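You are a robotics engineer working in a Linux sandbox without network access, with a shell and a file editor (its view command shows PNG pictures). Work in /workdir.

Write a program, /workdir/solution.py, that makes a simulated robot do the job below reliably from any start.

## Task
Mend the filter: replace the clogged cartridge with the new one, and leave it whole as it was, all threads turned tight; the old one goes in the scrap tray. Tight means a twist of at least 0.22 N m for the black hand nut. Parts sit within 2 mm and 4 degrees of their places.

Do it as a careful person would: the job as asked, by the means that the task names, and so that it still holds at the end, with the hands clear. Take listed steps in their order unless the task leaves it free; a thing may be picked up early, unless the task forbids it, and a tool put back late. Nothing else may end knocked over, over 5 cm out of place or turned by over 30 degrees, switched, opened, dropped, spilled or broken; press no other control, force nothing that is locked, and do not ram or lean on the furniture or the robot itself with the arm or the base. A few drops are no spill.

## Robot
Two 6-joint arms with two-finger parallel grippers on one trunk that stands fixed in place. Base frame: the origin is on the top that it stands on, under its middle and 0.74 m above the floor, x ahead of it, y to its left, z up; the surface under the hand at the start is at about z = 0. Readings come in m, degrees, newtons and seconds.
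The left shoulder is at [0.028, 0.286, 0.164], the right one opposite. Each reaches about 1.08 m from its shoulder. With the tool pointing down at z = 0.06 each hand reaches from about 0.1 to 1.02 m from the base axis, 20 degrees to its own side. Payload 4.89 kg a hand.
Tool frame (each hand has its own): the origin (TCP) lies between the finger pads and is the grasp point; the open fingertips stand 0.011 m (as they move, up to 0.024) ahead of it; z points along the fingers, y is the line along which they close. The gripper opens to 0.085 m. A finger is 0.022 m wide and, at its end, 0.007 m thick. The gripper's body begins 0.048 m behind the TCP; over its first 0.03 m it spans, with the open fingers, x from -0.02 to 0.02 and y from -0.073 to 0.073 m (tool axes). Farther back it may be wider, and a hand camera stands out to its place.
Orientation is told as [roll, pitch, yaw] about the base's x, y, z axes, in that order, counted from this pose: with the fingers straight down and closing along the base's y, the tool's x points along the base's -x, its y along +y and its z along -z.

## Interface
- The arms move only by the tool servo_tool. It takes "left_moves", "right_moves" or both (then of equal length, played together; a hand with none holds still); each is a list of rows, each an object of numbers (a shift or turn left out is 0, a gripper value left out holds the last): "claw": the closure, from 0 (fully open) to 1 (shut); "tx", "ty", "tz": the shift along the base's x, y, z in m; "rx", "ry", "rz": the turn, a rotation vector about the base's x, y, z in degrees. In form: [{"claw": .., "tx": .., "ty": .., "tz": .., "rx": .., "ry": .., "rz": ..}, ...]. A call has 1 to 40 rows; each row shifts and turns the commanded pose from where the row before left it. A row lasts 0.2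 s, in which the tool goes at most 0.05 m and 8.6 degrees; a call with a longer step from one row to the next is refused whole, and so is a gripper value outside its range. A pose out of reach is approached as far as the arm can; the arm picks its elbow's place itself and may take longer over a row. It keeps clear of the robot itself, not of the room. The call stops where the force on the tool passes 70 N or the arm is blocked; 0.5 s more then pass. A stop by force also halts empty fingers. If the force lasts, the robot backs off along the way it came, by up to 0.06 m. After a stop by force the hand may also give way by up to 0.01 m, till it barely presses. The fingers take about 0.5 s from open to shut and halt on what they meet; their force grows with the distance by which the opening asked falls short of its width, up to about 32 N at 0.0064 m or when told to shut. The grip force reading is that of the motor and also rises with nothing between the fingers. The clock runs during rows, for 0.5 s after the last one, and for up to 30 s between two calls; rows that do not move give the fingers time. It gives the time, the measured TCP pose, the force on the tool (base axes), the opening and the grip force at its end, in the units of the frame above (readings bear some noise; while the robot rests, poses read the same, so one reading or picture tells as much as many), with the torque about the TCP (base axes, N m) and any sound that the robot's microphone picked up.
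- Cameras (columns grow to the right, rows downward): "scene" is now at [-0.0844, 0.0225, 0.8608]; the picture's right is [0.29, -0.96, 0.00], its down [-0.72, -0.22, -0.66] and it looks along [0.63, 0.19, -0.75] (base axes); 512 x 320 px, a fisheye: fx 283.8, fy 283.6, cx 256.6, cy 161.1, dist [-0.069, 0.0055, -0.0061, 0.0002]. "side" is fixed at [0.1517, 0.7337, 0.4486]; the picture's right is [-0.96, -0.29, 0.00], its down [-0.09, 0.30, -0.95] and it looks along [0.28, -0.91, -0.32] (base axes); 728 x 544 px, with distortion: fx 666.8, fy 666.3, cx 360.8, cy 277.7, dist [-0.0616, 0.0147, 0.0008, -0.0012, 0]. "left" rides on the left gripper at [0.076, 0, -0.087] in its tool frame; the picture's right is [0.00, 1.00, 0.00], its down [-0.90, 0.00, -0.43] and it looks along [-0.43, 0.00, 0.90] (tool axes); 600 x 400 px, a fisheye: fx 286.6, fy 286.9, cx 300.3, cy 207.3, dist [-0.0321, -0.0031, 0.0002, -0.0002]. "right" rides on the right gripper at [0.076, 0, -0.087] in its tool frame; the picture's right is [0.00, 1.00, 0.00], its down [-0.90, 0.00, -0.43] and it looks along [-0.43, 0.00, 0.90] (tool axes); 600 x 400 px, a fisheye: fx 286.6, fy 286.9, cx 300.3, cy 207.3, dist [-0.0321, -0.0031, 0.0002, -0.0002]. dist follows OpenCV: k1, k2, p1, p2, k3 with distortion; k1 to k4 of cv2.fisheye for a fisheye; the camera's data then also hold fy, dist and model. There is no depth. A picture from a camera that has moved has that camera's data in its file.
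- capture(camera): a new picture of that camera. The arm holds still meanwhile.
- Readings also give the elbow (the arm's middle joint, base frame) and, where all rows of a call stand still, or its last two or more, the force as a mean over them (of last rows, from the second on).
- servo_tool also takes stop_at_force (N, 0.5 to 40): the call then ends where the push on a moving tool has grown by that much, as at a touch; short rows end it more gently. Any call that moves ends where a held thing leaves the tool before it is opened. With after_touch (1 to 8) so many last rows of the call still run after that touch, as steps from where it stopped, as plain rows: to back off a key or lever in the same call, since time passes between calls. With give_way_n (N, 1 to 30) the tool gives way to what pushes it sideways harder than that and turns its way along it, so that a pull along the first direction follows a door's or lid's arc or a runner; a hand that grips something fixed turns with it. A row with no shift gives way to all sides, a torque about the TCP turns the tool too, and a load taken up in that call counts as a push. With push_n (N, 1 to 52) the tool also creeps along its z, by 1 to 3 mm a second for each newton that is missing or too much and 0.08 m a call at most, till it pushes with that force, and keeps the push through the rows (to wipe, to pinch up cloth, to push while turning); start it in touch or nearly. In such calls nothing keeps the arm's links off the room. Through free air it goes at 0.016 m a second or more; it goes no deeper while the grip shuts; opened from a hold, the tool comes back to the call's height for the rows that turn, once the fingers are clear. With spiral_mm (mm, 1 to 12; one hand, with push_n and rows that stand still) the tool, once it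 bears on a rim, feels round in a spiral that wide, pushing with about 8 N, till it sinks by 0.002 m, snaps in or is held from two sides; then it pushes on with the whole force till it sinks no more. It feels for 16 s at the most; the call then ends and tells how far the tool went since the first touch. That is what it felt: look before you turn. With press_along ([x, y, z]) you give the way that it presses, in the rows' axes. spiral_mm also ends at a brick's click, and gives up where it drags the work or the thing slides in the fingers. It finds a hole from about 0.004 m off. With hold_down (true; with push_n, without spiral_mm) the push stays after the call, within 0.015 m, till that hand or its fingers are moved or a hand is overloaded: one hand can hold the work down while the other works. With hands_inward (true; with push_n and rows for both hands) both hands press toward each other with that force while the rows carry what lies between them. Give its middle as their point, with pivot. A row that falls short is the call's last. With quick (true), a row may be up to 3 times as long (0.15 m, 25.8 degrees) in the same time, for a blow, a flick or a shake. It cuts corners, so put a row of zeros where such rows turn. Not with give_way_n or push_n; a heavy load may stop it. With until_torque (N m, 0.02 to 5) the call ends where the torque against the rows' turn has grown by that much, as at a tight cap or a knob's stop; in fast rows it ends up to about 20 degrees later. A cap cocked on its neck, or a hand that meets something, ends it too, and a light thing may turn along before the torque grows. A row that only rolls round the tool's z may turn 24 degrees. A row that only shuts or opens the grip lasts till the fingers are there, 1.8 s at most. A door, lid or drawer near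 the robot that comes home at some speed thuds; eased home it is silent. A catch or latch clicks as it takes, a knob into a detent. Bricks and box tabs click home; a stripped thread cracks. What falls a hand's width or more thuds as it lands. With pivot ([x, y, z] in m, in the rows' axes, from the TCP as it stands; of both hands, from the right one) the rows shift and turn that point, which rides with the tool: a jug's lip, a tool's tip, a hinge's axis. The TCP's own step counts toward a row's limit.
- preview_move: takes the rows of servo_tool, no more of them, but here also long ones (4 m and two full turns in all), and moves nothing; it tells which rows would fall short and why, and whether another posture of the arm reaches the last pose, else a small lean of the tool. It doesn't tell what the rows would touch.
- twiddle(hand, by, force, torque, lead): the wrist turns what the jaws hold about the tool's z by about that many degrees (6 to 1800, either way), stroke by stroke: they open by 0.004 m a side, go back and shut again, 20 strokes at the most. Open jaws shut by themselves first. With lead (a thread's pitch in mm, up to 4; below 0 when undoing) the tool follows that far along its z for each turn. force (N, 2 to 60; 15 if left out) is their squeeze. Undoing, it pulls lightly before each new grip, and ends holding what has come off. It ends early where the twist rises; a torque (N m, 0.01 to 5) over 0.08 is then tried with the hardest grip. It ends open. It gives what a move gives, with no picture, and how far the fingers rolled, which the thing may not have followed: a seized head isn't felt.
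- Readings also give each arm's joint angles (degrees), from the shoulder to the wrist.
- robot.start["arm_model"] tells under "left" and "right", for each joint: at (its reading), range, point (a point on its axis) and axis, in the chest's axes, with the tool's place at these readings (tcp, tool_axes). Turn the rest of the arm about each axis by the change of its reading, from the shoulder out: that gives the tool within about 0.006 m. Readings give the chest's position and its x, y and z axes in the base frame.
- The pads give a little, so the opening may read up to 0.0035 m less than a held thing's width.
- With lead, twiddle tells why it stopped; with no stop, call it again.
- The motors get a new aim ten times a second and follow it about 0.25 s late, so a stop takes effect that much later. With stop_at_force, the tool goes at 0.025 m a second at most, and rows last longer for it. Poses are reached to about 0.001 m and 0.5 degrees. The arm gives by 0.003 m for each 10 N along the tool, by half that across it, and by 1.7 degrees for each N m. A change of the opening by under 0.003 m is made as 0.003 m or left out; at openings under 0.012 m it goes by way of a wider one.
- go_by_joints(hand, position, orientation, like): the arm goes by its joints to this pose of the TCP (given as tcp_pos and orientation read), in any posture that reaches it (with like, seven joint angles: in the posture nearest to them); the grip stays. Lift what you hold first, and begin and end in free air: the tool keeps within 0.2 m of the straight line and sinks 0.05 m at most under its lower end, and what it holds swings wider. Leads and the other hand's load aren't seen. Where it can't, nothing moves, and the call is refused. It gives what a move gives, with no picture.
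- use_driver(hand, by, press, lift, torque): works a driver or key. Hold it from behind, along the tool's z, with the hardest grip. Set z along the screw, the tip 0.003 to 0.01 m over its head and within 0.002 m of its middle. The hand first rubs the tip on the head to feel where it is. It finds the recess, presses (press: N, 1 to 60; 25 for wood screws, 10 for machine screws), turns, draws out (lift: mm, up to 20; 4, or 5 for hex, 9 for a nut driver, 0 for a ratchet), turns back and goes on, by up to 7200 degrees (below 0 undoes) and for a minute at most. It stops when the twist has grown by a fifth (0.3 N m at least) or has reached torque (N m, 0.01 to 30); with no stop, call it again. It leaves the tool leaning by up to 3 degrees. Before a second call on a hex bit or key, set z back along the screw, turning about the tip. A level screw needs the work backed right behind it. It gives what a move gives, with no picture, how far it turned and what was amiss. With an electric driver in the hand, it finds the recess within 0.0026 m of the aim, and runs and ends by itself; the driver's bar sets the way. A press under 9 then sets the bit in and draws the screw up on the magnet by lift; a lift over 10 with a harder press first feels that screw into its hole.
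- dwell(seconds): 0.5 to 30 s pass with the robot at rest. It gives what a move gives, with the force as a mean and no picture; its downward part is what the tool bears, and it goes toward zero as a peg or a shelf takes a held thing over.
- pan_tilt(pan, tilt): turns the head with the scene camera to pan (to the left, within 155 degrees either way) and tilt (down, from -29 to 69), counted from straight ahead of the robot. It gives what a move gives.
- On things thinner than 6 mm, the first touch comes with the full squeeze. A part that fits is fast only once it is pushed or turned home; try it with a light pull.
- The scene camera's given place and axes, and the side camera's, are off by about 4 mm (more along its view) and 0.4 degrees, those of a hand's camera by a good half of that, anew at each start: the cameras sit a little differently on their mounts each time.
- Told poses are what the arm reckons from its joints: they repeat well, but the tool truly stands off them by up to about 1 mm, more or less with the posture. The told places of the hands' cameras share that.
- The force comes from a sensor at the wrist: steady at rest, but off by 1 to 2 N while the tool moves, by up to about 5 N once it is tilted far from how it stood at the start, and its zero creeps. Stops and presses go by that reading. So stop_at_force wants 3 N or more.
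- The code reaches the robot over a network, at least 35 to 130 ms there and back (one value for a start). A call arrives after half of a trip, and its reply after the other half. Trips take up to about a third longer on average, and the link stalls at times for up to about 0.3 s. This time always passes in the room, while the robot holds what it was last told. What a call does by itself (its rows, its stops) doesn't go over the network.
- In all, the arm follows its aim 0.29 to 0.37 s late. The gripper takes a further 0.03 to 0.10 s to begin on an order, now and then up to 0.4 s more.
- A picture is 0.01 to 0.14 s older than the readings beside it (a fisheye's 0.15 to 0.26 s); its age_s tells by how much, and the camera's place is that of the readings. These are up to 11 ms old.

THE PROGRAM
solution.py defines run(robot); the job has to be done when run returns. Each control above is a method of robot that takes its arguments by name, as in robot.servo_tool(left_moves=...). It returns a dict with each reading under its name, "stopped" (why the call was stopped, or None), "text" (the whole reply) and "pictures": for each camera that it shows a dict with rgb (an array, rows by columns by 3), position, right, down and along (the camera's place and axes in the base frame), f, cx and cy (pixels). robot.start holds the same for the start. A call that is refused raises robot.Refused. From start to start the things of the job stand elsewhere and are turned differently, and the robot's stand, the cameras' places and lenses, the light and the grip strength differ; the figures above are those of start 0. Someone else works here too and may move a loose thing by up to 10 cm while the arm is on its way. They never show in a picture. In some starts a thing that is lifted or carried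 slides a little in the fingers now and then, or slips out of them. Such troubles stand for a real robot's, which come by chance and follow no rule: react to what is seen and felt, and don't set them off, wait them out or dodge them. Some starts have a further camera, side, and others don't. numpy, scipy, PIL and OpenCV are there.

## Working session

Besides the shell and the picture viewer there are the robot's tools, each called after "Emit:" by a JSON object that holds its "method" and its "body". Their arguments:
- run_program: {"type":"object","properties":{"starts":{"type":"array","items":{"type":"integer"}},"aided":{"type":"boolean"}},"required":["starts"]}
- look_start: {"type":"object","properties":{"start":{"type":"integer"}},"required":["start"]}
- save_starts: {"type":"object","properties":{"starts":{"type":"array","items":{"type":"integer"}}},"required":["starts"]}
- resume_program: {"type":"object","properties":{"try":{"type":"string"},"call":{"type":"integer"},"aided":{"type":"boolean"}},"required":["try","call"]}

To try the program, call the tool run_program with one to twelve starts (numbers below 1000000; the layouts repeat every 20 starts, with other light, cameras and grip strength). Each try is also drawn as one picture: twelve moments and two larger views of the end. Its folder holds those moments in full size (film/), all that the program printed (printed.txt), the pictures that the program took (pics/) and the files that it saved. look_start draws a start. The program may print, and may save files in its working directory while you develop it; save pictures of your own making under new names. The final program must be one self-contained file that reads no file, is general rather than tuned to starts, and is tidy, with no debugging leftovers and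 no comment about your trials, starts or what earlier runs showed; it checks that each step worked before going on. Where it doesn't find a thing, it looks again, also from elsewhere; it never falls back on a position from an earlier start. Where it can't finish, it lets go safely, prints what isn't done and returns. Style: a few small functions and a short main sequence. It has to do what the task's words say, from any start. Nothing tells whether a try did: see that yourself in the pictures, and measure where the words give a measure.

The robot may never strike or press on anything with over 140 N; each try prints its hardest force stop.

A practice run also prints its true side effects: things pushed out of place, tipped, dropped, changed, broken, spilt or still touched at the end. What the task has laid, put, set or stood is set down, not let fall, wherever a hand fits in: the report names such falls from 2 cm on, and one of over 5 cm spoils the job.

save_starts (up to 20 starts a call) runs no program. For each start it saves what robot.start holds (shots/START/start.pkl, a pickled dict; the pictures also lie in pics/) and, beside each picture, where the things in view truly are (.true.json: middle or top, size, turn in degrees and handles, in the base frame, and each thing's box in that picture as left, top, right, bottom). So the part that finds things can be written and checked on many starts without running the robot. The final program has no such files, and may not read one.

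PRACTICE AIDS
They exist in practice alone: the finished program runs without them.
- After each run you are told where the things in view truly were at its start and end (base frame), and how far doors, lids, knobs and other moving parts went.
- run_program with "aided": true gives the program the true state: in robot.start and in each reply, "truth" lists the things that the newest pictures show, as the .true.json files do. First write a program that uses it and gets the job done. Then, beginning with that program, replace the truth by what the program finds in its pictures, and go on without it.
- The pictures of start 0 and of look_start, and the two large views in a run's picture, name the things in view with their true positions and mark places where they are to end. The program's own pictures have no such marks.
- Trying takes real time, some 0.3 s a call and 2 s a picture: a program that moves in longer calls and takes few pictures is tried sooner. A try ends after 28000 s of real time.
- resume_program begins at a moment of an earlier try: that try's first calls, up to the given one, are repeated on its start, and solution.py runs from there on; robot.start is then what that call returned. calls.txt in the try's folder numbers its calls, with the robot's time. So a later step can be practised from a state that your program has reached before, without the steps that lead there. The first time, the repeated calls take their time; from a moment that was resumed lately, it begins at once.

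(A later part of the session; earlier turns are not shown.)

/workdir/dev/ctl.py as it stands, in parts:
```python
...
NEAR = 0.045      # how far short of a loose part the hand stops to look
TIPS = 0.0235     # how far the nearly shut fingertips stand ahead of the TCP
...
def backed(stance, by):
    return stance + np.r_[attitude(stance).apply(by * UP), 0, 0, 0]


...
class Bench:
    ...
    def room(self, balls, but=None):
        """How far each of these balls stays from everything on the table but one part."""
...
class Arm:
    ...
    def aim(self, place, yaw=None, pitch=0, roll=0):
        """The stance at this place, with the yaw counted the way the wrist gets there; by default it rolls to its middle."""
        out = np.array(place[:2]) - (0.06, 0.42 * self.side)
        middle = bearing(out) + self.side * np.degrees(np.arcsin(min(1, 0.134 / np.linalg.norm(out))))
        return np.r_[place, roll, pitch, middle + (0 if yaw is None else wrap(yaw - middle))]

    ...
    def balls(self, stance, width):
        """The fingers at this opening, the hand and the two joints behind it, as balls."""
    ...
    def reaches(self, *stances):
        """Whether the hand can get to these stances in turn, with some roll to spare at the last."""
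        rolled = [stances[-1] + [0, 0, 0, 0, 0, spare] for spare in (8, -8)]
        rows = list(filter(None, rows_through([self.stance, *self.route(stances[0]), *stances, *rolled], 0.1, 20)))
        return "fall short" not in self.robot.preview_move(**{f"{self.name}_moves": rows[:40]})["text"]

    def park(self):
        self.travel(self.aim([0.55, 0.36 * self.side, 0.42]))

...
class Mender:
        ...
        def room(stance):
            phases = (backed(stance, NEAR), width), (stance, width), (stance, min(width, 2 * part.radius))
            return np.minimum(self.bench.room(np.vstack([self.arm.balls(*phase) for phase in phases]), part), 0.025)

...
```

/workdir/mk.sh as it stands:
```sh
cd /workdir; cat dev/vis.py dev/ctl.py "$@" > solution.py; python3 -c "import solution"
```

```bash
cd /workdir && cp dev/ctl.py dev/ctl_038.py && cp dev/vis.py dev/vis_038.py && cat > dev/x_lean.py <<'E'

def run(robot):
    m = Mender(robot); m.arm.park(); m.idle.park()
    for p in [(0.157,-0.304),(0.20,-0.326),(0.092,-0.297),(0.06,-0.25),(0.12,-0.25),(0.18,-0.38),(0.22,-0.42),(0.03,-0.2),(0.03,-0.3),(0.25,-0.36)]:
        for arm in (m.arm, m.idle):
            ok = {}
            for pitch in (0, 30, 55, -30):
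                for yaw in range(0, 360, 45):
                    s = arm.aim(np.r_[p, 0.058], yaw, pitch); s = backed(s, TIPS)
                    if m.bench.room(np.vstack([arm.balls(s, 0), arm.balls(backed(s, NEAR), 0)])).min() > 0 and arm.reaches(backed(s, NEAR), s): ok.setdefault(pitch, []).append(yaw)
            print(p, arm.name, ok)
E
sh mk.sh dev/x_lean.py
```

```text
(no output)
```

Emit:
{"method": "resume_program", "body": {"try": "runs/038_start2005", "call": 161, "aided": true}}

```text
start 2005: the program ran to its end; ended at 325 s after 217 calls; force stops 0; side effects: none; picture: runs/039_start2005/film.png
truly, at the start (base frame, m): water filter head middle [0.332, 0.096, 0.076], turned -83.0 degrees; new cartridge middle [0.141, 0.197, 0.021], turned -12.0 degrees; clear filter bell middle [0.332, 0.096, 0.083], turned -83.0 degrees; black hand nut middle [0.332, 0.096, 0.144], turned -83.0 degrees; clogged cartridge middle [0.332, 0.096, 0.079], turned -83.0 degrees; scrap tray top [0.345, -0.083, 0.003], turned -95.0 degrees; water filter leaflet middle [0.608, 0.137, 0.133], turned -92.0 degrees; scrap tray middle [0.345, -0.083, 0.015], turned -95.0 degrees; small green board middle [0.34, 0.31, 0.005], turned -90.0 degrees
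truly, at the end (base frame, m): water filter head middle [0.332, 0.096, 0.076], turned -83.0 degrees; new cartridge middle [0.141, 0.197, 0.021], turned -12.0 degrees; clear filter bell middle [0.157, -0.304, 0.029], turned 64.0 degrees; black hand nut middle [0.32, -0.239, 0.011], turned -139.0 degrees; clogged cartridge middle [0.332, 0.095, 0.079], turned -83.0 degrees; scrap tray top [0.346, -0.083, 0.003], turned -95.0 degrees; tall coffee glass middle [0.485, -0.52, 0.066], turned -90.0 degrees; water filter leaflet middle [0.608, 0.137, 0.133], turned -92.0 degrees; glass holder middle [0.39, -0.497, 0.035], turned -90.0 degrees
(0.157, -0.304) left {}
(0.157, -0.304) right {30: [45], 55: [0, 45, 90], -30: [225]}
(0.2, -0.326) left {30: [0, 45], 55: [0, 45], -30: [180, 225]}
(0.2, -0.326) right {30: [0, 45], 55: [0, 45, 90], -30: [180, 225]}
(0.092, -0.297) left {}
(0.092, -0.297) right {55: [45]}
(0.06, -0.25) left {}
(0.06, -0.25) right {30: [45, 90], 55: [45, 90, 135], -30: [270]}
(0.12, -0.25) left {}
(0.12, -0.25) right {30: [45, 90], 55: [0, 45, 90], -30: [225, 270]}
(0.18, -0.38) left {55: [45], -30: [180]}
(0.18, -0.38) right {55: [0]}
(0.22, -0.42) left {0: [135, 225], 30: [45, 90], 55: [45], -30: [225, 270]}
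(0.22, -0.42) right {55: [45]}
(0.03, -0.2) left {}
(0.03, -0.2) right {30: [45, 90, 135], 55: [45, 180], -30: [225, 315]}
(0.03, -0.3) left {}
(0.03, -0.3) right {}
(0.25, -0.36) left {0: [0, 45, 90, 135, 180, 225, 270, 315], 30: [0, 45, 90], 55: [45, 90], -30: [180, 225, 270]}
(0.25, -0.36) right {30: [0, 45, 315], 55: [0, 45, 90], -30: [180, 225]}
```

```bash
cd /workdir && sh mk.sh && cmp solution.py dev/final_037.py && echo restored
```

```text
restored
```

```bash
cd /workdir && cmp solution.py dev/final_037.py && echo same && wc solution.py && cat mk.sh && ls runs | tail -15
```

```text
same
 1054  6539 52827 solution.py
cd /workdir; cat dev/vis.py dev/ctl.py "$@" > solution.py; python3 -c "import solution"
037_start1016
037_start1017
037_start1018
037_start1019
038_start2000
038_start2001
038_start2002
038_start2003
038_start2004
038_start2005
038_start2006
038_start2007
038_start2008
038_start2009
039_start2005
```

```bash
cd /workdir && cat dev/ctl.py | head -520
```

```text
PITCH = 0.00125   # the thread's advance in one turn
THREAD = 0.0075   # how far above its seat the nut comes free
CLEAR = 0.168     # what passes at this height clears the filter's rod
TWIST = 0.3       # the torque to tighten to, with a margin over the 0.22 N m asked
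PRESS = 42        # the push under which the fingertips pass that torque on
WRIST = 156       # how far the wrist rolls either way
NEAR = 0.045      # how far short of a loose part the hand stops to look
TIPS = 0.0235     # how far the nearly shut fingertips stand ahead of the TCP
ROW = ("tx", "ty", "tz", "rx", "ry", "rz")
# The hand as balls (x, y, z, radius): camera, knuckles, body and wrist about the TCP, and a finger about its pad.
HAND = np.array([[-0.08, 0, 0.105, 0.035], [0, 0.046, 0.072, 0.025], [0, -0.046, 0.072, 0.025],
                 [0, 0, 0.1, 0.045], [0, 0, 0.17, 0.045], [0, 0, 0.242, 0.065]])
FINGER = np.array([[0.006, 0.004, -0.016, 0.005], [-0.006, 0.004, -0.016, 0.005], [0, 0.009, 0.015, 0.011], [0, 0.016, 0.045, 0.02]])
SHOULDER = (0.085, 0.26)  # where the left arm's shoulder overhangs the table while it is parked
# Things to keep clear of are posts (x, y, top, radius): the feet of the robot's mast and arms, the ground
# that is hard to reach round them and under the shoulders, and whatever stands beside the work area.
FIXTURES = [(0, 0, 0.11, 0.055), (0, 0, 0, 0.14)] + [(x, y * side, top, radius) for side in (1, -1) for x, y, top, radius in (
    (0.06, 0.42, 0.25, 0.09), (0.06, 0.42, 0, 0.23), (*SHOULDER, 0, 0.11), (0.35, 0.97, 0.15, 0.5))]
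# The filter head as posts (to the side of its rod, top, radius): plate, collar, ports and rod.
HEAD_POSTS = ((0, 0.01, 0.08), (0, 0.04, 0.04), (0.055, 0.035, 0.02), (-0.055, 0.035, 0.02), (0, 0.155, 0.008))
# The colour, least tint, height and area of the flat things; the leaflet stands behind the others.
FLAT = {"tray": ("red", 1.2, 0.025, 0.0215), "board": ("green", 1.12, 0.01, 0.029), "leaflet": ("white", 0.8, 0, 0.05, (0.4, -0.4))}
OPEN_AIR = ((0.24, -0.16), (0.42, 0.16))  # where either hand moves freely
LOOKOUTS = (((0.26, 0.14), (0.26, -0.14)), ((0.42, 0.1), (0.42, -0.1)),
            ((0.34, 0.26), (0.3, 0.05)), ((0.34, -0.26), (0.3, -0.05)))


class Trouble(Exception):
    """A step did not work out."""


def wrap(angle):
    return (angle + 180) % 360 - 180


def bearing(direction):
    return np.degrees(np.arctan2(direction[1], direction[0]))


def attitude(stance):
    """The turn of a stance, which is a tool pose as x, y, z, roll, pitch and yaw."""
    return Rotation.from_euler("xyz", stance[..., 3:], degrees=True)


def raised(stance, by):
    return stance + [0, 0, by, 0, 0, 0]


def backed(stance, by):
    return stance + np.r_[attitude(stance).apply(by * UP), 0, 0, 0]


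def upright(stance):
    return stance * [1, 1, 1, 0, 0, 1]


def in_line(start, goal, turn):
    """Whether the goal lies along the tool's axis from the start, with a yaw that differs by less than the turn."""
    aside = attitude(start).inv().apply((goal - start)[:3])[:2]
    return np.hypot(*aside) < 0.015 and np.all(np.abs(goal - start)[3:] < (8, 8, turn))


def spine(part, centre, axis):
    """Points on a part's axis: its middle and one near each end."""
    return centre + np.outer((0, 0.35, -0.35), axis) * part.height


def leaning_posts(xs, ys):
    """Posts for the leaflet, of which these points were seen. It leans back from its front edge, which may go on unseen."""
    right, left = ys.min(initial=0.1), ys.max(initial=-0.1)
    for y in np.arange(min(right - 0.015, left - 0.5), max(left + 0.025, right + 0.5), 0.012):
        front = min(xs[abs(ys - y) < 0.03], default=min(xs, default=0.48))
        for depth in np.arange(0, 0.2, 0.01):
            yield front + depth, y, 1.4 * depth, 0.005


def rows_through(stances, step, turn):
    """Rows that lead from stance to stance, no longer than step and turn, with a halt at each corner."""
    rows = []
    for start, end in zip(stances, stances[1:]):
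        shift, angles = np.split(end - start, 2)
        way = np.linspace(start, end, int(max(np.linalg.norm(shift) / step, np.abs(angles).sum() / turn)) + 2)
        turns = (attitude(way[1:]) * attitude(way[:-1]).inv()).as_rotvec(degrees=True)
        rows += [dict(zip(ROW, row)) for row in np.c_[np.diff(way[:, :3], axis=0), turns].tolist()] + [{}]
    return rows[:-1]


class Bench:
    """What is known of the things on the table."""

    def __init__(self):
        self.mounted = {NUT, BELL, OLD}  # the parts that are on the rod
        self.poses = {}                  # where the head and the loose parts were last seen
        self.patches = {name: np.zeros((0, 3)) for name in FLAT}
        self.posts = FIXTURES

    def note_surroundings(self, views):
        for name, known in self.patches.items():
            self.patches[name] = known if len(known) else patch(views, *FLAT[name])
        tray, board, leaflet = self.patches.values()
        wall = [point for point in tray[:, :2] if self.depth_in_tray(point) < 0.006]
        self.posts = np.array(FIXTURES + [(*point, 0.03, 0.004) for point in wall] + [(x, y, 0, 0) for x, y, _ in tray[::5]]
                              + [(*point, 0.005) for point in board[::5]] + list(leaning_posts(*leaflet.T[:2])))

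    def depth_in_tray(self, point):
        tray = np.float32(self.patches["tray"][:, :2])
        return cv2.pointPolygonTest(cv2.convexHull(tray), point[:2].tolist(), True) if len(tray) else -1

    def room(self, balls, but=None):
        """How far each of these balls stays from everything on the table but one part."""
        posts = [self.posts]
        for part, (centre, axis) in self.poses.items():
            if part is HEAD:
                posts += [[*(centre + out * np.cross(UP, axis))[:2], top, radius] for out, top, radius in HEAD_POSTS]
                posts += [[*centre[:2], fitted.seat + fitted.height / 2, fitted.radius] for fitted in self.mounted]
            elif part is not but:
                posts += [[*point[:2], 2 * centre[2], part.radius] for point in spine(part, centre, axis)]
        posts = np.vstack(posts)
        beside = np.linalg.norm(balls[:, None, :2] - posts[:, :2], axis=2) - posts[:, 3]
        return np.maximum(beside, balls[:, 2:3] - posts[:, 2]).min(axis=1) - balls[:, 3]

    def vacant(self):
        """The places where a part that is missed might rest: the bare table, and the collar of the stripped filter."""
        strips = np.array_split(lifted(grid(*TABLE, 0.006), 0), 60)
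        places = [strip[self.room(np.c_[strip + 0.02 * UP, strip[:, 2]]) > 0] for strip in strips]
        if HEAD in self.poses and not self.mounted:
            rod = self.poses[HEAD][0]
            places.append(lifted(grid(rod - 0.06, rod + 0.06, 0.006), 0.036))
        return np.vstack(places)

    def free_spots(self):
        """Bare places before the robot, the roomiest first."""
        spots = grid((0.14, -0.24), (0.41, 0.25), 0.02)
        merit = np.minimum(self.room(np.c_[spots, 0 * spots]), 0.08) - 0.03 * np.linalg.norm(spots - (0.3, 0), axis=1)
        return spots[np.argsort(-merit)[:12]]


class Arm:
    def __init__(self, robot, readings, bench, name, side):
        self.robot, self.readings, self.bench, self.name, self.side = robot, readings, bench, name, side
        self.mount = np.zeros(6)  # the correction of its camera
        self.bias = np.zeros(2)   # from where this camera puts the head by its label to the rod
        self.load = None          # the part in the fingers
        self.hold = None          # that part's pose relative to the tool

    def __getitem__(self, reading):
        return np.array(self.readings[f"{self.name}_{reading}"])

    @property
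    def stance(self):
        joints, (roll, pitch, yaw) = self["joint angles"], self["orientation"]
        wound = self.side * (joints[-1] - joints[0])
        return np.r_[self["tcp_pos"], roll, pitch, wound + wrap(yaw - wound)]

    def aim(self, place, yaw=None, pitch=0, roll=0):
        """The stance at this place, with the yaw counted the way the wrist gets there; by default it rolls to its middle."""
        out = np.array(place[:2]) - (0.06, 0.42 * self.side)
        middle = bearing(out) + self.side * np.degrees(np.arcsin(min(1, 0.134 / np.linalg.norm(out))))
        return np.r_[place, roll, pitch, middle + (0 if yaw is None else wrap(yaw - middle))]

    def facing(self, place, way):
        """The stance at this place in which the camera looks that way, as nearly as the wrist allows."""
        stance = self.aim(place)
        return stance + [0, 0, 0, 0, 0, np.clip(wrap(bearing(way) - stance[5]), -WRIST, WRIST)]

    def holding(self, centre, yaw, tipped=0):
        """The stance that holds the load with its middle at this place, upright or tipped forward by so many degrees."""
        offset, (x, y, z) = self.hold
        roll, pitch = np.degrees(y * z), tipped - np.degrees(np.arctan2(x, z))
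        return self.aim(centre - attitude(np.r_[centre, roll, pitch, yaw]).apply(offset), yaw, pitch, roll)

    def balls(self, stance, width):
        """The fingers at this opening, the hand and the two joints behind it, as balls."""
        finger, turn = FINGER + [0, width / 2, 0, 0], attitude(stance)
        balls = np.r_[finger, finger * [1, -1, 1, 1], HAND]
        balls[:, :3] = stance[:3] + turn.apply(balls[:, :3])
        across = attitude(self.aim(balls[-1, :3])).apply([0, 1, 0])
        joint = balls[-1, :3] - 0.1 * unit(np.cross(across, turn.apply(UP)))
        return np.r_[balls, [[*joint, 0.07], [*(joint + 0.127 * self.side * across), 0.08]]]

    def holds(self, part):
        return abs(self["width"] - 2 * part.radius) < 0.003

    def send(self, rows, **options):
        """Play the rows, and tell whether something stopped them."""
        for first in range(0, len(rows), 40):
            self.readings.update(self.robot.servo_tool(**{f"{self.name}_moves": rows[first:first + 40]}, **options))
            if self.load and (not self.holds(self.load) or "left the tool" in str(self.readings["stopped"])):
                raise Trouble(f"the {self.load.name} slipped out of the fingers")
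            if self.readings["stopped"]:
                return True
        return False

    def move(self, *stances, step=0.03, **options):
        self.send(rows_through([self.stance, *stances], step, 8), **options)
        miss = np.abs(self.stance - stances[-1])
        if miss[:3].max() > 0.003 or miss[3:].max() > 3:
            raise Trouble(f"the {self.name} hand fell short of its aim")

    def open(self, width=0.085):
        self.send([{"claw": max(1 - float(width) / 0.085, 0)}])

    def feel(self, stance):
        """Go gently toward the stance, as far as the first touch."""
        return self.send(rows_through([self.stance, stance], 0.0025, 8), stop_at_force=4)

    def wiggle(self):
        """Rock the load on the rim that it bears on, round an ever wider cone, till it sinks in."""
        rim, lean = self.stance[2], 0.24 * np.sqrt(np.arange(101))
        for steps in np.diff(lean * np.exp(5j * np.pi * lean)).reshape(-1, 5).tolist():
            if self.stance[2] > rim - 0.002:
                self.send([{"rx": step.real, "ry": step.imag} for step in steps], push_n=2)

    def route(self, goal):
        """The corners of a way to the goal: up, across with the hand upright, and down. A load stays low where it can."""
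        start, z = self.stance, CLEAR + 0.03
        if in_line(start, goal, 10):
            back = attitude(start).apply(UP) @ (goal - start)[:3]
            return [backed(start, max(back, 0)), backed(goal, max(-back, 0))]
        if self.load:
            low = self.bench.room(np.linspace([*start[:2], 0.12, 0.1], [*goal[:2], 0.12, 0.1], 15)).min() > 0
            hang = np.abs(self.hold[1]) @ (self.load.radius, 0, self.load.height / 2) - self.hold[0][2]
            z = hang + (0.04 if low else CLEAR)
        up, over = (raised(stance, max(z - stance[2], 0)) for stance in (start, goal))
        return [upright(up), upright(over), over] if abs(over[4]) > 10 else [upright(up), over]

    def travel(self, goal):
        """Go to the goal; down among the things on the table the hand stops at a touch."""
        *way, over = self.route(goal)
        if goal[2] < min(CLEAR + 0.02, over[2] - 0.005):
            self.move(*way, over, over + (goal - over) * max(over[2] - CLEAR - 0.03, 0) / (over[2] - goal[2]))
            self.move(goal, step=0.005, stop_at_force=6)
        else:
            self.move(*way, over, goal)

    def reaches(self, *stances):
        """Whether the hand can get to these stances in turn, with some roll to spare at the last."""
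        rolled = [stances[-1] + [0, 0, 0, 0, 0, spare] for spare in (8, -8)]
        rows = list(filter(None, rows_through([self.stance, *self.route(stances[0]), *stances, *rolled], 0.1, 20)))
        return "fall short" not in self.robot.preview_move(**{f"{self.name}_moves": rows[:40]})["text"]

    def park(self):
        self.travel(self.aim([0.55, 0.36 * self.side, 0.42]))

    def look(self, rows=None):
        self.send([{}])
        return View(self.robot.capture(camera=self.name)["pictures"][self.name], self.mount, rows)

    def grip(self, part):
        self.send([{"claw": 1}])
        if not self.holds(part) or self["width"] > 2 * part.radius + 0.0015:
            raise Trouble(f"the fingers did not close on the {part.name} alone")

    def take(self, part, pose):
        """Grip the part in this pose; the fingers centre it between them."""
        inverse = attitude(self.stance).inv()
        self.hold = inverse.apply(pose[0] - self["tcp_pos"]) * [1, 0, 1], unit(inverse.apply(pose[1]) * [1, 0, 1])
        self.grip(part)
        self.load = part

    def check_hold(self):
        """See whether the load has slid or tilted in the fingers; a large change has to show clearly."""
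        views, frame, tcp = [self.look()], attitude(self.stance).as_matrix(), self["tcp_pos"]
        pose = tcp + frame @ self.hold[0], frame @ self.hold[1]
        centres = pose[0] + grid((-0.018, -0.024), (0.019, 0.025), 0.003) @ frame.T[::2]
        tilted = Rotation.from_rotvec(np.outer(range(-48, 49, 4), frame[:, 1]), degrees=True).apply(pose[1])

        def merit(match):
            (centre, axis), share = match
            return share - 3 * np.linalg.norm(centre - pose[0]) - 0.3 * np.cbrt(np.linalg.norm(axis - pose[1]))
        seen, share = max((refine(views, self.load, guess, (0.003, 0.001, 0.003), lean, frame)
                           for axes, lean in ((pose[1][None], 0), (tilted, (0.05, 0.01, 0.05)))
                           for guess in (pose, *candidates(views, self.load, centres, axes, 0.003))), key=merit)
        if share > 0.3:
            self.hold = (seen[0] - tcp) @ frame, seen[1] @ frame

    def land(self, centre, yaw, tipped):
        """Lower the load to this place till it touches, and tell whether it got there."""
        self.travel(raised(self.holding(centre, yaw, tipped), 0.03))
        self.check_hold()
        stance = self.holding(centre, yaw, tipped)
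        self.move(raised(stance, 0.025), step=0.005)
        self.feel(raised(stance, -0.01))
        return self.stance[2] - stance[2] < 0.015

    def back_out(self, by):
        self.send(rows_through([self.stance, backed(self.stance, by)], 0.015, 8))

    def draw_out(self):
        """Lift the load and draw it back, but first aside if it would rise against a shoulder."""
        clear = raised(self.stance, 0.03)
        centre = backed(clear, NEAR)[:3] + attitude(clear).apply(self.hold[0])
        away = centre[:2] - np.copysign(SHOULDER, (1, centre[1]))
        overlap = 0.09 + self.load.height / 2 - np.linalg.norm(away)
        self.move(clear, step=0.015)
        if overlap > 0:
            self.feel(clear + np.r_[overlap * unit(away), 0, 0, 0, 0])
        self.back_out(NEAR)

    def release(self):
        self.load = None
        self.open(self["width"] + 0.02)
        self.back_out(NEAR)
        self.open()


class Mender:
    def __init__(self, robot):
        readings, self.robot, self.bench = dict(robot.start), robot, Bench()
        self.arm, self.idle = (Arm(robot, readings, self.bench, *which) for which in (("left", 1), ("right", -1)))
        self.poses, self.mounted, self.rod = self.bench.poses, self.bench.mounted, None
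        self.mishaps = []  # the stances in which something went wrong

    # Looking

    def survey(self, lookouts):
        views = []
        for place in sorted(lookouts, key=lambda place: np.linalg.norm(place - self.arm.stance[:2])):
            with suppress(Trouble):
                self.arm.travel(self.arm.aim([*place, 0.38], 0))
            views.append(self.arm.look(rows=245))
        self.bench.note_surroundings(views)
        return views

    def guesses(self, part):
        """Where the part was last seen, then where it seems to be from one pair of lookouts after another."""
        if part in self.poses:
            yield self.poses[part]
            del self.poses[part]
        for lookouts in LOOKOUTS:
            yield from search(self.survey(lookouts), part, self.bench.vacant())[:3]

    def home_in(self, part, approach):
        """Approach the part and look, till it shows where it was expected. Gives its pose."""
        for pose in self.guesses(part):
            for _ in range(4):
                approach(*pose)
                seen = sight([self.arm.look()], LABEL if part is HEAD else part, pose)
                if seen is None:
                    break
                shift = (seen[0] - pose[0]) * [1, 1, 0]  # a single view tells the height poorly
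                pose = pose[0] + shift, seen[1]
                if np.linalg.norm(shift) < 0.002:
                    self.poses[part] = pose
                    self.mounted.discard(part)
                    return pose
        self.mounted.add(part)  # the one place left
        raise Trouble(f"the {part.name} is nowhere to be seen")

    def over_filter(self, z):
        """Bring the tool over the rod, with its camera on the label's side."""
        def approach(centre, axis):
            self.arm.travel(self.arm.facing([*centre[:2], z], -axis))
        self.rod = self.home_in(HEAD, approach)[0][:2] + self.arm.bias

    def locate(self, part):
        """The pose of a loose part, as seen from close by and not from behind the filter."""
        def approach(centre, _):
            place = np.r_[np.clip(centre[:2], *OPEN_AIR), 0.24]
            with suppress(Trouble):
                self.arm.travel(self.arm.facing(place, centre - place + 0.02 * unit(self.poses[HEAD][0] - centre)))
        return self.home_in(part, approach)

    def calibrate(self):
        """Learn how the working arm's camera sits, by looking at the nut from three sides."""
        arm, views = self.arm, []
        self.over_filter(0.26)
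        front, middle = arm.stance[5], arm.aim([*self.rod, 0])[5]
        for yaw, z in ((front, 0.26), (middle + 120, 0.26), (middle + 120, 0.2), (middle - 120, 0.26),
                       (middle - 120, 0.2), (front, 0.2)):
            arm.move(arm.aim([*self.rod, z], yaw))
            views.append(arm.look())

        def pose_of(x):
            for view in views:
                view.remount(x[2:])
            return np.r_[self.rod + x[:2], NUT.seat], UP
        x, share = fit(views, NUT, pose_of, np.repeat([0.01, 0.002, 0.004], [2, 3, 3]), (12, 6, 3, 2, 2))
        rod, head = pose_of(x)[0][:2], sight(views[::5], LABEL, self.poses.pop(HEAD))
        if share < 0.6 or head is None or np.linalg.norm(rod - head[0][:2]) > 0.002:
            raise Trouble("the views of the nut do not agree")
        arm.mount, arm.bias, self.poses[HEAD] = x[2:], rod - head[0][:2], head

    def find_tray(self):
        """Look at the scrap tray from above. Gives its middle."""
        known = self.bench.patches["tray"]
        for place in ([known[:, :2].mean(axis=0) + (0.04, 0)] if len(known) else []) + list(sum(LOOKOUTS, ())):
            stance = self.arm.aim([*place, 0.3], 0)
            if self.arm.reaches(stance):
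                self.arm.travel(stance)
                views = [self.arm.look()]
                points = patch(views, *FLAT["tray"])
                if 0.8 < len(points) * 0.004 ** 2 / FLAT["tray"][3] < 1.35:
                    self.bench.patches["tray"] = points
                    self.bench.note_surroundings(views)
                    return np.array(cv2.minAreaRect(np.float32(1000 * points[:, :2]))[0]) / 1000
        raise Trouble("the scrap tray is nowhere to be seen")

    # Choosing

    def feasible(self, part, stances, width):
        """Of these stances, those in reach that leave the hand room; first the roomiest that take little turning."""
        def room(stance):
            phases = (backed(stance, NEAR), width), (stance, width), (stance, min(width, 2 * part.radius))
            return np.minimum(self.bench.room(np.vstack([self.arm.balls(*phase) for phase in phases]), part), 0.025)

        def merit(stance):
            strain = abs(stance[5] - self.arm.aim(stance[:3])[5]) + 2 * abs(stance[5] - self.arm.stance[5])
            return room(stance).sum() - 1e-5 * strain
        untried = [stance for stance in stances if not any(in_line(mishap, stance, 45) for mishap in self.mishaps)]
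        for stance in sorted(untried, key=merit, reverse=True):
            if room(stance).min() > 0 and self.arm.reaches(backed(stance, NEAR), stance):
                yield stance

    def best_stance(self, choices, part, pose, width):
        """The best of the choices for a part in this pose, or None."""
        return next((stance for group in choices(self.arm, part, pose) for stance in self.feasible(part, group, width)), None)

    def choose(self, *wishes):
        """The best stance, with the other arm if need be."""
        stance = self.best_stance(*wishes)
        if stance is None:
            self.change_arms()
            stance = self.best_stance(*wishes)
        return stance

    def change_arms(self):
        self.arm.park()
        self.arm, self.idle = self.idle, self.arm

    # Handling

    def take_up(self, part, stance):
        """Take the loose part that was just seen, with two more looks on the way down."""
        arm, pose = self.arm, self.poses.pop(part)
        arm.open(part.span)
        for short, slack in ((NEAR, 0.01), (0, 0.006)):
            arm.travel(backed(stance, short))
            seen = sight([arm.look()], part, pose, LIKELY)
            if seen is None or np.linalg.norm((seen[0] - pose[0])[:2]) > slack:
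                raise Trouble(f"the {part.name} is no longer under the hand")
            stance, pose = stance + np.r_[seen[0] - pose[0], 0, 0, 0], seen
        reverse = part.edges is CAPS and pose[1] @ attitude(stance).apply([1, 0, 1]) < 0
        arm.take(part, (pose[0], -pose[1] if reverse else pose[1]))

    def drag(self, part, pose):
        """Roll or slide a part that leaves the fingers no room toward the open, with the fingertips on top of it."""
        def merit(shift):
            if self.bench.depth_in_tray(pose[0]) > 0:
                return self.bench.depth_in_tray(pose[0] + shift)
            balls = np.c_[lifted(spine(part, *pose) + shift, 0), np.zeros(3)]
            return self.bench.room(balls, part).min() - 0.1 * np.linalg.norm(balls[0, :2] - (0.3, 0))
        for shift in sorted(0.03 * level_axes(360, 30), key=merit, reverse=True)[:4]:
            stance = self.choose(touches, part, (pose[0] - shift / 4, pose[1]), 0)
            arm, stroke = self.arm, np.r_[shift[:2], -0.001, 0, 0, 0]
            if stance is not None and arm.reaches(stance + stroke):
                arm.open(0)
                arm.travel(raised(stance, 0.02))
                arm.feel(raised(stance, -0.01))
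                arm.move(arm.stance + stroke, step=0.002, stop_at_force=15)
                return arm.release()
        raise Trouble(f"the {part.name} is out of reach")

    def stand_up(self, part):
        """See to it that the loose part stands upright where it can be taken from the top. Gives the stance for that."""
        for _ in range(8):
            pose = self.locate(part)
            stance = self.choose(grasps, part, pose, part.span)
            if stance is None:
                self.drag(part, pose)
            elif is_upright(pose) and not stance[4]:
                return stance
            else:
                self.take_up(part, stance)
                self.arm.draw_out()
                self.set_down(part, self.bench.free_spots())
        raise Trouble(f"the {part.name} does not stand")

    def pick(self, part):
        if part in self.mounted:
            self.take_off(part)
        else:
            self.take_up(part, self.stand_up(part))

    def touch(self, part):
        """Set the fingertips on the part, either side of the rod. Gives how far above its seat it is."""
        arm = self.arm
        home = arm.aim([*self.rod, part.seat + part.height / 2 + TIPS], arm.stance[5])
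        arm.travel(raised(home, 0.025))
        arm.open(0.0255)
        arm.feel(raised(home, -0.005))
        return arm.stance[2] - home[2]

    def probe(self, part):
        gap = self.touch(part)
        self.arm.back_out(0.025)
        self.arm.open()
        return gap

    def take_off(self, part):
        arm = self.arm
        self.over_filter(0.2)
        z = part.seat + self.probe(part)
        if z < part.seat - 0.003:
            self.mounted.remove(part)
            raise Trouble(f"the {part.name} is not on the filter")
        if part is NUT:
            z = self.unscrew(z)
        else:
            arm.travel(arm.aim([*self.rod, z + part.grip], arm.stance[5]))
        self.mounted.remove(part)
        arm.take(part, (np.r_[self.rod, z], UP))
        arm.move(raised(arm.stance, 0.025), step=0.005)

    def set_down(self, part, places, floor=0):
        """Set the held part down, as nearly upright as the grip allows, at the first of these places that will do."""
        arm = self.arm
        tipped = 90 * round((np.degrees(np.arctan2(*arm.hold[1][::2])) - 5) / 90)
```

```bash
cd /workdir && sed -n '518,800p' dev/ctl.py
```

```text
        """Set the held part down, as nearly upright as the grip allows, at the first of these places that will do."""
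        arm = self.arm
        tipped = 90 * round((np.degrees(np.arctan2(*arm.hold[1][::2])) - 5) / 90)
        for place in places:
            centre = np.r_[place, floor + (part.radius if tipped % 180 else part.height / 2)]
            for stance in self.feasible(part, [arm.holding(centre, yaw, tipped) for yaw in range(0, 360, 30)], 0.085):
                pose = centre, attitude(np.r_[centre, 0, tipped, stance[5]]).apply(UP)
                regrasp = self.best_stance(grasps, part, pose, part.span)
                if regrasp is not None and bool(regrasp[4]) == bool(tipped):
                    if arm.land(centre, stance[5], tipped):
                        self.poses[part] = pose
                        return arm.release()
                    break
        raise Trouble(f"there is no place for the {part.name}")

    def put_on(self, part):
        """Thread the held part onto the rod, down to where it rests, and let go."""
        arm, rest = self.arm, part.seat + (THREAD if part is NUT else 0)
        self.over_filter(CLEAR + part.height / 2 + part.grip + 0.005)
        arm.check_hold()
        home = arm.holding(np.r_[self.rod, rest], arm.stance[5])
        for _ in range(2):
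            arm.move(raised(home, CLEAR - rest + part.height / 2))
        for tries_left in (3, 2, 1, 0):
            arm.feel(raised(arm.stance, home[2] - arm.stance[2] - 0.006))
            gap = arm.stance[2] - home[2]
            on_rod_end = gap > min(0.014, part.height / 4)
            if gap < 0.003 or not tries_left:
                break
            if on_rod_end:
                arm.send([{}] * 3, push_n=8, spiral_mm=4)
            else:
                arm.wiggle()
        if on_rod_end:
            raise Trouble(f"the {part.name} does not go onto the rod")
        self.mounted.add(part)
        arm.release()

    # The nut

    def stroke(self, z, way, press, pace, **options):
        """Take the nut, its middle at z, with the wrist wound back, and turn it through the wrist's range: way 1 undoes.
        Pressing down keeps the filter from turning along. Tells whether the turn was stopped."""
        arm = self.arm
        start = arm.aim([*self.rod, z + NUT.grip]) - [0, 0, 0, 0, 0, way * WRIST]
        arm.send([{"claw": 0.3}] + [{"rz": (start[5] - arm.stance[5]) / 14}] * 14)
        arm.move(start, step=0.005, stop_at_force=6)
        arm.grip(NUT)
        arm.send([{"tz": -press}])
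        return arm.send([{"rz": way * pace, "tz": way * pace * PITCH / 360}] * (2 * WRIST // pace), **options)

    def unscrew(self, z):
        """Undo the nut, its middle at z, till a light pull lifts it. Gives the height at which it is held then."""
        arm = self.arm
        for count in range(12):
            self.stroke(min(z, NUT.seat + THREAD), 1, *((0, 24) if count else (0.004, 12)))
            z += PITCH * WRIST / 180
            if not count:
                arm.send([{"tz": 0.004}])
            if z > NUT.seat + THREAD + 0.0005:
                arm.send([{"tz": 0.003}, {}, {}])
                if arm["contact_force"][2] > -2.5:
                    return arm.stance[2] - NUT.grip
                arm.send([{"tz": -0.003}])
        raise Trouble("the nut does not come off")

    def screw_on(self):
        """Run the nut down its thread till it is snug, the last turn slowly, and let go."""
        self.over_filter(0.2)
        for count in range(12):
            gap = max(THREAD - count * PITCH * WRIST / 180, 0)
            if self.stroke(NUT.seat + gap, -1, 0.0015, 8 if gap > PITCH else 4, until_torque=0.12):
                return self.arm.release()
        raise Trouble("the nut does not come snug")

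    # The steps

    def prepare(self):
        for arm in sorted((self.arm, self.idle), key=lambda arm: -arm.side * arm.stance[1]):
            arm.park()
        for _ in range(2):
            self.change_arms()
            if not self.arm.mount.any():
                self.calibrate()
        self.locate(NEW)

    def remove(self, part):
        """Take the part off the filter and leave it standing, anywhere but in the tray."""
        while part in self.mounted or self.bench.depth_in_tray(self.stand_up(part)) > 0:
            self.pick(part)
            self.set_down(part, self.bench.free_spots())

    def scrap(self, part):
        if np.all(self.bench.patches["tray"][:, 1] * self.arm.side < 0):
            self.change_arms()
        if not self.is_scrapped(part):
            middle = self.find_tray()
            self.pick(part)
            self.set_down(part, [middle], 0.003)
            if not self.is_scrapped(part):
                raise Trouble(f"the {part.name} is not in the tray")

    def is_scrapped(self, part):
        if part not in self.poses:
            return False
        self.find_tray()
        return self.bench.depth_in_tray(self.locate(part)[0]) > 0.018

    def refit(self, part):
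        self.pick(part)
        self.put_on(part)
        if part is NUT:
            self.screw_on()
        if abs(self.probe(part)) > 0.002:
            raise Trouble(f"the {part.name} is not on its seat")

    def tighten(self):
        """Turn the snug nut on in small steps, till two readings have shown the twist. The fingertips press
        on its top: that holds the filter still, and the twist reads steadier than in a grip."""
        arm, twist, peak = self.arm, 0, 0
        self.over_filter(0.2)
        arm.move(arm.aim([*self.rod, 0.2]))
        self.touch(NUT)
        slack = arm["ft_torque"][2]
        arm.send([{}] * 8, push_n=PRESS)
        for _ in range(50):
            if twist >= TWIST or arm["contact_force"][2] < PRESS / 2 or arm.send([{"rz": -2}]):
                break
            twist, peak = sorted([twist, peak, arm["ft_torque"][2] - slack])[1:]
        arm.back_out(0.025)
        if twist < TWIST:
            raise Trouble("the nut has not yet shown that it is tight")
        print(f"The nut took a twist of {twist:.2f} N m.")
        arm.release()

    def recover(self):
        """After a mishap, free the hand and note where its load is likely to be."""
        arm, part = self.arm, self.arm.load
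        self.mishaps.append(arm.stance)
        if part:
            arm.load = None
            arm.send([{}] * 5)
            if arm.holds(part):
                arm.load = part
                arm.check_hold()
                return self.set_down(part, self.bench.free_spots())
            if np.linalg.norm(arm.stance[:2] - self.rod) < 0.02:
                self.mounted.add(part)
        arm.release()

    def persist(self, step, *part):
        """Try a step till it has worked, and tell whether it did."""
        for attempt in range(10):
            try:
                if attempt:
                    self.recover()
                step(*part)
                return True
            except (Trouble, self.robot.Refused) as trouble:
                print(f"Setback: {trouble}.")
        return False

    def withdraw(self):
        """Lower what is still held till it rests, let go and get clear."""
        arm = self.arm
        with suppress(Trouble, self.robot.Refused):
            if arm.load:
                arm.feel(raised(arm.stance, -arm.stance[2]))
        with suppress(Trouble, self.robot.Refused):
            arm.release()
            arm.park()


def grasps(arm, part, pose):
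    """Groups of stances for taking a loose part, the most useful first.
    What a hand takes at a pitch of 45 degrees or more it can set down a quarter turn nearer to upright."""
    centre, axis = pose
    if is_lying(pose):
        for pitch, along in ((55, 0), (45, 0), (0, 0), (45, 0.17), (0, 0.3), (0, -0.3)):
            tops = (axis,) if pitch and part.edges is not CAPS else (axis, -axis)
            along = along * part.height + (0.018 if pitch else 0)
            yield [arm.aim(centre + along * top + (0.034 - part.radius) * UP, bearing(top), pitch) for top in tops]
    else:
        for pitch in (0, 35) if is_upright(pose) else (55, 45, 0):
            yield [arm.aim(centre + part.grip * UP + 0.0002 * pitch * back, bearing(back), pitch) for back in level_axes(360, 30)]


def touches(arm, part, pose):
    """Groups of stances for touching a loose part's top."""
    for point in spine(part, *pose) if is_lying(pose) else pose[:1]:
        top = point + UP * (TIPS + (part.radius if is_lying(pose) else part.height / 2))
        yield [arm.aim(top, yaw) for yaw in range(0, 360, 30)]


def run(robot):
    mender = Mender(robot)
    steps = [("find the filter", mender.prepare),
             ("take the nut off", mender.remove, NUT),
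             ("take the bell off", mender.remove, BELL),
             ("put the clogged cartridge in the scrap tray", mender.scrap, OLD),
             ("fit the new cartridge", mender.refit, NEW),
             ("put the bell back", mender.refit, BELL),
             ("screw the nut on", mender.refit, NUT),
             ("turn the nut tight", mender.tighten),
             ("make sure that the clogged cartridge is still in the tray", mender.scrap, OLD)]
    while steps and mender.persist(*steps[0][1:]):
        steps.pop(0)
    mender.withdraw()
    print(f"Not done: {'; '.join(step[0] for step in steps)}." if steps else "The filter is mended.")
```

```bash
cd /workdir && cat dev/x_lean.py; cat dev/hooks.py; cat dev/drop.py; cat dev/lg.sh; cat dev/ed.py; cat runs/038_start2005/printed.txt; cat runs/039_start2005/printed.txt | head -60
```

```text
def run(robot):
    m = Mender(robot); m.arm.park(); m.idle.park()
    for p in [(0.157,-0.304),(0.20,-0.326),(0.092,-0.297),(0.06,-0.25),(0.12,-0.25),(0.18,-0.38),(0.22,-0.42),(0.03,-0.2),(0.03,-0.3),(0.25,-0.36)]:
        for arm in (m.arm, m.idle):
            ok = {}
            for pitch in (0, 30, 55, -30):
                for yaw in range(0, 360, 45):
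                    s = arm.aim(np.r_[p, 0.058], yaw, pitch); s = backed(s, TIPS)
                    if m.bench.room(np.vstack([arm.balls(s, 0), arm.balls(backed(s, NEAR), 0)])).min() > 0 and arm.reaches(backed(s, NEAR), s): ok.setdefault(pitch, []).append(yaw)
            print(p, arm.name, ok)


# ---- dev logging ----
import time, pickle, traceback
np.set_printoptions(suppress=True, precision=1, linewidth=220, floatmode='fixed')
_S = dict(depth=0, clock=0, truth={}, n=0, r={})
def _log(*a):
    if 'f' not in _S: _S['f'] = open('log.txt', 'w')
    print(f"{_S['n']:4d} {_S['clock']:6.1f}", ' ' * _S['depth'], *a, file=_S['f'], flush=True)
_N = {'nut': 'black hand nut', 'bell': 'clear filter bell', 'label': 'water filter head', 'filter head': 'water filter head'}
def _err(part, pose):
    t = _S['truth'].get(_N.get(part.name, part.name))
    if pose is None: return 'None' + (f" true {t['centre']} tilt {t['tilt']}" if t else '')
    s = f"{pose[0] * 1000} ax {np.degrees(pose[1][:2]) if pose[1][2] > .9 else (round(bearing(pose[1])), round(np.degrees(np.arcsin(pose[1][2]))))}"
    return s + (f" ERR {(pose[0] - t['centre']) * 1000} tilt {t['tilt']}" if t else '')
class _Spy:
    def __init__(s, r): s._r = r; s.start = r.start; s.Refused = r.Refused
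    def __getattr__(s, k):
        def f(**kw):
            _S['n'] += 1
            r = getattr(s._r, k)(**kw)
            _S['clock'] = r.get('clock', _S['clock'])
            if k == 'capture':
                _S['truth'] = {t['name']: t for t in r.get('truth') or [] if 'centre' in t}
            if k == 'preview_move' and 'short' in r['text']: _log('preview:', r['text'][r['text'].index('('):][:70])
            if k == 'servo_tool':
                h = 'left' if 'left_moves' in kw else 'right'; rows = kw[h + '_moves']; o = {a: b for a, b in kw.items() if 'moves' not in a}
                ex = ' | '.join(l for l in r['text'].split('\n') if not l.startswith(('left_', 'right_', 'chest', 'head pan', 'clock', 'left joints', 'right joints', 'stops so far')))
                if o or ex or (len(rows[0]) < 6 and rows != [{}]):
                    _log(h[0], len(rows), {a: round(b, 4) for a, b in rows[0].items()} if len(rows[0]) < 6 else '', o or '', 'p', np.array(r[h + '_tcp_pos']) * 1000, r[h + '_orientation'], 'F', r[h + '_contact_force'], 'T', r[h + '_ft_torque'], 'w', r[h + '_width'], ex.replace("; the commanded pose now lies on the row's line, as far along as the tool got", '')[:260])
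            return r
        return f
def _trace(cls, name):
    g = getattr(cls, name)
    def f(self, *a, **k):
        _log('>', name, *[x.name for x in a if isinstance(x, Part)]); _S['depth'] += 1
        try: return g(self, *a, **k)
        except Exception as e:
            if not hasattr(e, 'told'): e.told = 1; _log('!!', repr(e), self.arm.stance * [1e3, 1e3, 1e3, 1, 1, 1], '' if isinstance(e, Trouble) else traceback.format_exc())
            raise
        finally:
            _S['depth'] -= 1
            if name == 'calibrate': _log('mount', self.arm.mount * 1000, 'bias', (self.arm.bias * 1000).round(2).tolist())
    setattr(cls, name, f)
for _n in 'survey over_filter locate drag calibrate find_tray change_arms stand_up take_up take_off set_down put_on probe touch unscrew screw_on tighten remove scrap refit fasten recover prepare'.split():
    if hasattr(Mender, _n): _trace(Mender, _n)
_rm = resting_match
def resting_match(views, part, poses):
    p, q = _rm(views, part, poses); _log('match', part.name, f'{q:.2f}', _err(part, p)); return p, q
_se = search
def search(views, part, places, *a):
    t = time.process_time(); r = _se(views, part, places, *a); _log('search', part.name, len(r), f'{time.process_time() - t:.1f}s'); return r
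_rf = refine
def refine(views, part, pose, *a, **k):
    p, q = _rf(views, part, pose, *a, **k); _S.setdefault('q', []).append(round(float(q), 2))
    if np.ndim(k.get('lean')) == 0: _log('refine', part.name, f'{q:.2f}', _err(part, p))
    return p, q
_ft = fit
def fit(views, part, pose_of, spread, spans):
    x, q = _ft(views, part, pose_of, spread, spans)
    if len(views) > 4: _log('cal share', f'{q:.2f}', _err(part, pose_of(x)))
    return x, q
_ch = Arm.check_hold
def _check(self, *a):
    h = self.hold; _S['q'] = []; r = _ch(self, *a); R = attitude(self.stance)
    _log('hold', self.load.name, _S['q'], h[0] * 1000, np.degrees(h[1][:2]), '->', self.hold[0] * 1000, np.degrees(self.hold[1][:2]), '|', _err(self.load, (self['tcp_pos'] + R.apply(self.hold[0]), R.apply(self.hold[1]))))
    return r
Arm.check_hold = _check
_lk = Arm.look
def _look(self, *a, **k):
    v = _lk(self, *a, **k)
    _S['r'][_S['n']] = dict(cam=self.name, mount=self.mount, stance=self.stance, truth=_S['truth'], load=self.load and self.load.name, hold=self.hold, by=[f.name for f in traceback.extract_stack()[-6:-1]])
    pickle.dump(_S['r'], open('looks.pkl', 'wb')); return v
Arm.look = _look
_run = run
def run(robot):
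    try: _run(_Spy(robot)); _log('END')
    except Exception as e: _log(traceback.format_exc()); print('CRASH', repr(e))
_pa = patch
def patch(views, colour, *a):
    p = _pa(views, colour, *a)
    if colour == 'white': _log('leaflet', len(p), p[:, :2].min(0) * 1000 if len(p) else '', p[:, :2].max(0) * 1000 if len(p) else '', _S['truth'].get('water filter leaflet', {}).get('centre'))
    if len(views) == 1 and colour == 'red': _log('patch', len(p) * 16e-6 / .0215, cv2.minAreaRect(np.float32(p[:, :2] * 1000))[0] if len(p) else '', _S['truth'].get('scrap tray', {}).get('centre'))
    return p

# ---- practice only: let a carried part fall ----
_D = {}
_send = Arm.send
def _dropping(self, rows, **o):
    if 'rng' not in _D:
        _D['rng'] = np.random.default_rng(int(abs(self.robot.start['left_tcp_pos'][0] * 1e4 + self.robot.start['left_contact_force'][0] * 1e6)) + SEED)
        _D['left'] = {p: _D['rng'].uniform(0.1, 0.6 if p in (NUT, BELL) else 0.36) for p in DROPS}
    part = self.load
    if part in _D['left'] and not o:
        for i, r in enumerate(rows):
            _D['left'][part] -= np.linalg.norm([r.get(k, 0) for k in ('tx', 'ty', 'tz')])
            if _D['left'][part] < 0:
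                del _D['left'][part]
                self.load = None
                _send(self, rows[:i + 1]); 
                tilt = _D['rng'].normal(0, 2, 2).clip(-5, 5).tolist()
                if self.stance[2] > 0.19 + part.height * 0.8: _send(self, [{'rx': tilt[0], 'ry': tilt[1]}] * 3)
                _send(self, [{'claw': 0}]); _send(self, [{}] * 4); _send(self, [{'tz': 0.03}, {'claw': 1}])
                _log('DROP', part.name, self.stance[:3] * 1000); print('DROP', part.name)
                self.load = part
                return _send(self, [{}])
    return _send(self, rows, **o)
Arm.send = _dropping
DROPS = (NUT, BELL, OLD, NEW); SEED = 5
sed -E 's/(left|right) joints allow[^|]*(\| )?//; s/hardest press of base[^|]*(\| )?//' /workdir/runs/$1/log.txt | grep -vE '^ *[0-9]+ +[0-9.]+ +[lr] [0-9]+ (\{\})? +p .* w [0-9.]+ *$' | grep -v "'claw': 0\|'rz'\|'tz': -\?0.00[14]\|'tz': 0}\| refine " | sed -E "s/\{'stop_at_force': ([0-9]+)\}/saf\1/; s/ +/ /g; s/stopped in row [0-9]+ \([a-z]+ hand\): //; s/the force on the tool changed by as much as was asked/TOUCH/; s/ T \[[^]]*\]//; s/ ax \[-?0.0 -?0.0\]//" | cut -c1-260 | awk '/preview:/{n++; if(n<=1)print; next} {if(n>1)print "   ... " n " previews"; n=0; print}'
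def edit(path, *pairs):
    s = open(path).read()
    for a, b in zip(pairs[::2], pairs[1::2]):
        if isinstance(a, tuple):
            i = s.index(a[0]); j = s.index(a[1], i + 1); s = s[:i] + b + s[j:]
        else:
            assert s.count(a) == 1, (s.count(a), a)
            s = s.replace(a, b)
    open(path, 'w').write(s)
Setback: the bell slipped out of the fingers.
Setback: the bell is out of reach.
Setback: the bell is out of reach.
Setback: the bell is out of reach.
Setback: the bell is out of reach.
Setback: the bell is out of reach.
Setback: the bell is out of reach.
Setback: the bell is out of reach.
Setback: the bell is out of reach.
Setback: the bell is out of reach.
Not done: take the bell off; put the clogged cartridge in the scrap tray; fit the new cartridge; put the bell back; screw the nut on; turn the nut tight; make sure that the clogged cartridge is still in the tray.
(0.157, -0.304) left {}
(0.157, -0.304) right {30: [45], 55: [0, 45, 90], -30: [225]}
(0.2, -0.326) left {30: [0, 45], 55: [0, 45], -30: [180, 225]}
(0.2, -0.326) right {30: [0, 45], 55: [0, 45, 90], -30: [180, 225]}
(0.092, -0.297) left {}
(0.092, -0.297) right {55: [45]}
(0.06, -0.25) left {}
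(0.06, -0.25) right {30: [45, 90], 55: [45, 90, 135], -30: [270]}
(0.12, -0.25) left {}
(0.12, -0.25) right {30: [45, 90], 55: [0, 45, 90], -30: [225, 270]}
(0.18, -0.38) left {55: [45], -30: [180]}
(0.18, -0.38) right {55: [0]}
(0.22, -0.42) left {0: [135, 225], 30: [45, 90], 55: [45], -30: [225, 270]}
(0.22, -0.42) right {55: [45]}
(0.03, -0.2) left {}
(0.03, -0.2) right {30: [45, 90, 135], 55: [45, 180], -30: [225, 315]}
(0.03, -0.3) left {}
(0.03, -0.3) right {}
(0.25, -0.36) left {0: [0, 45, 90, 135, 180, 225, 270, 315], 30: [0, 45, 90], 55: [45, 90], -30: [180, 225, 270]}
(0.25, -0.36) right {30: [0, 45, 315], 55: [0, 45, 90], -30: [180, 225]}
```

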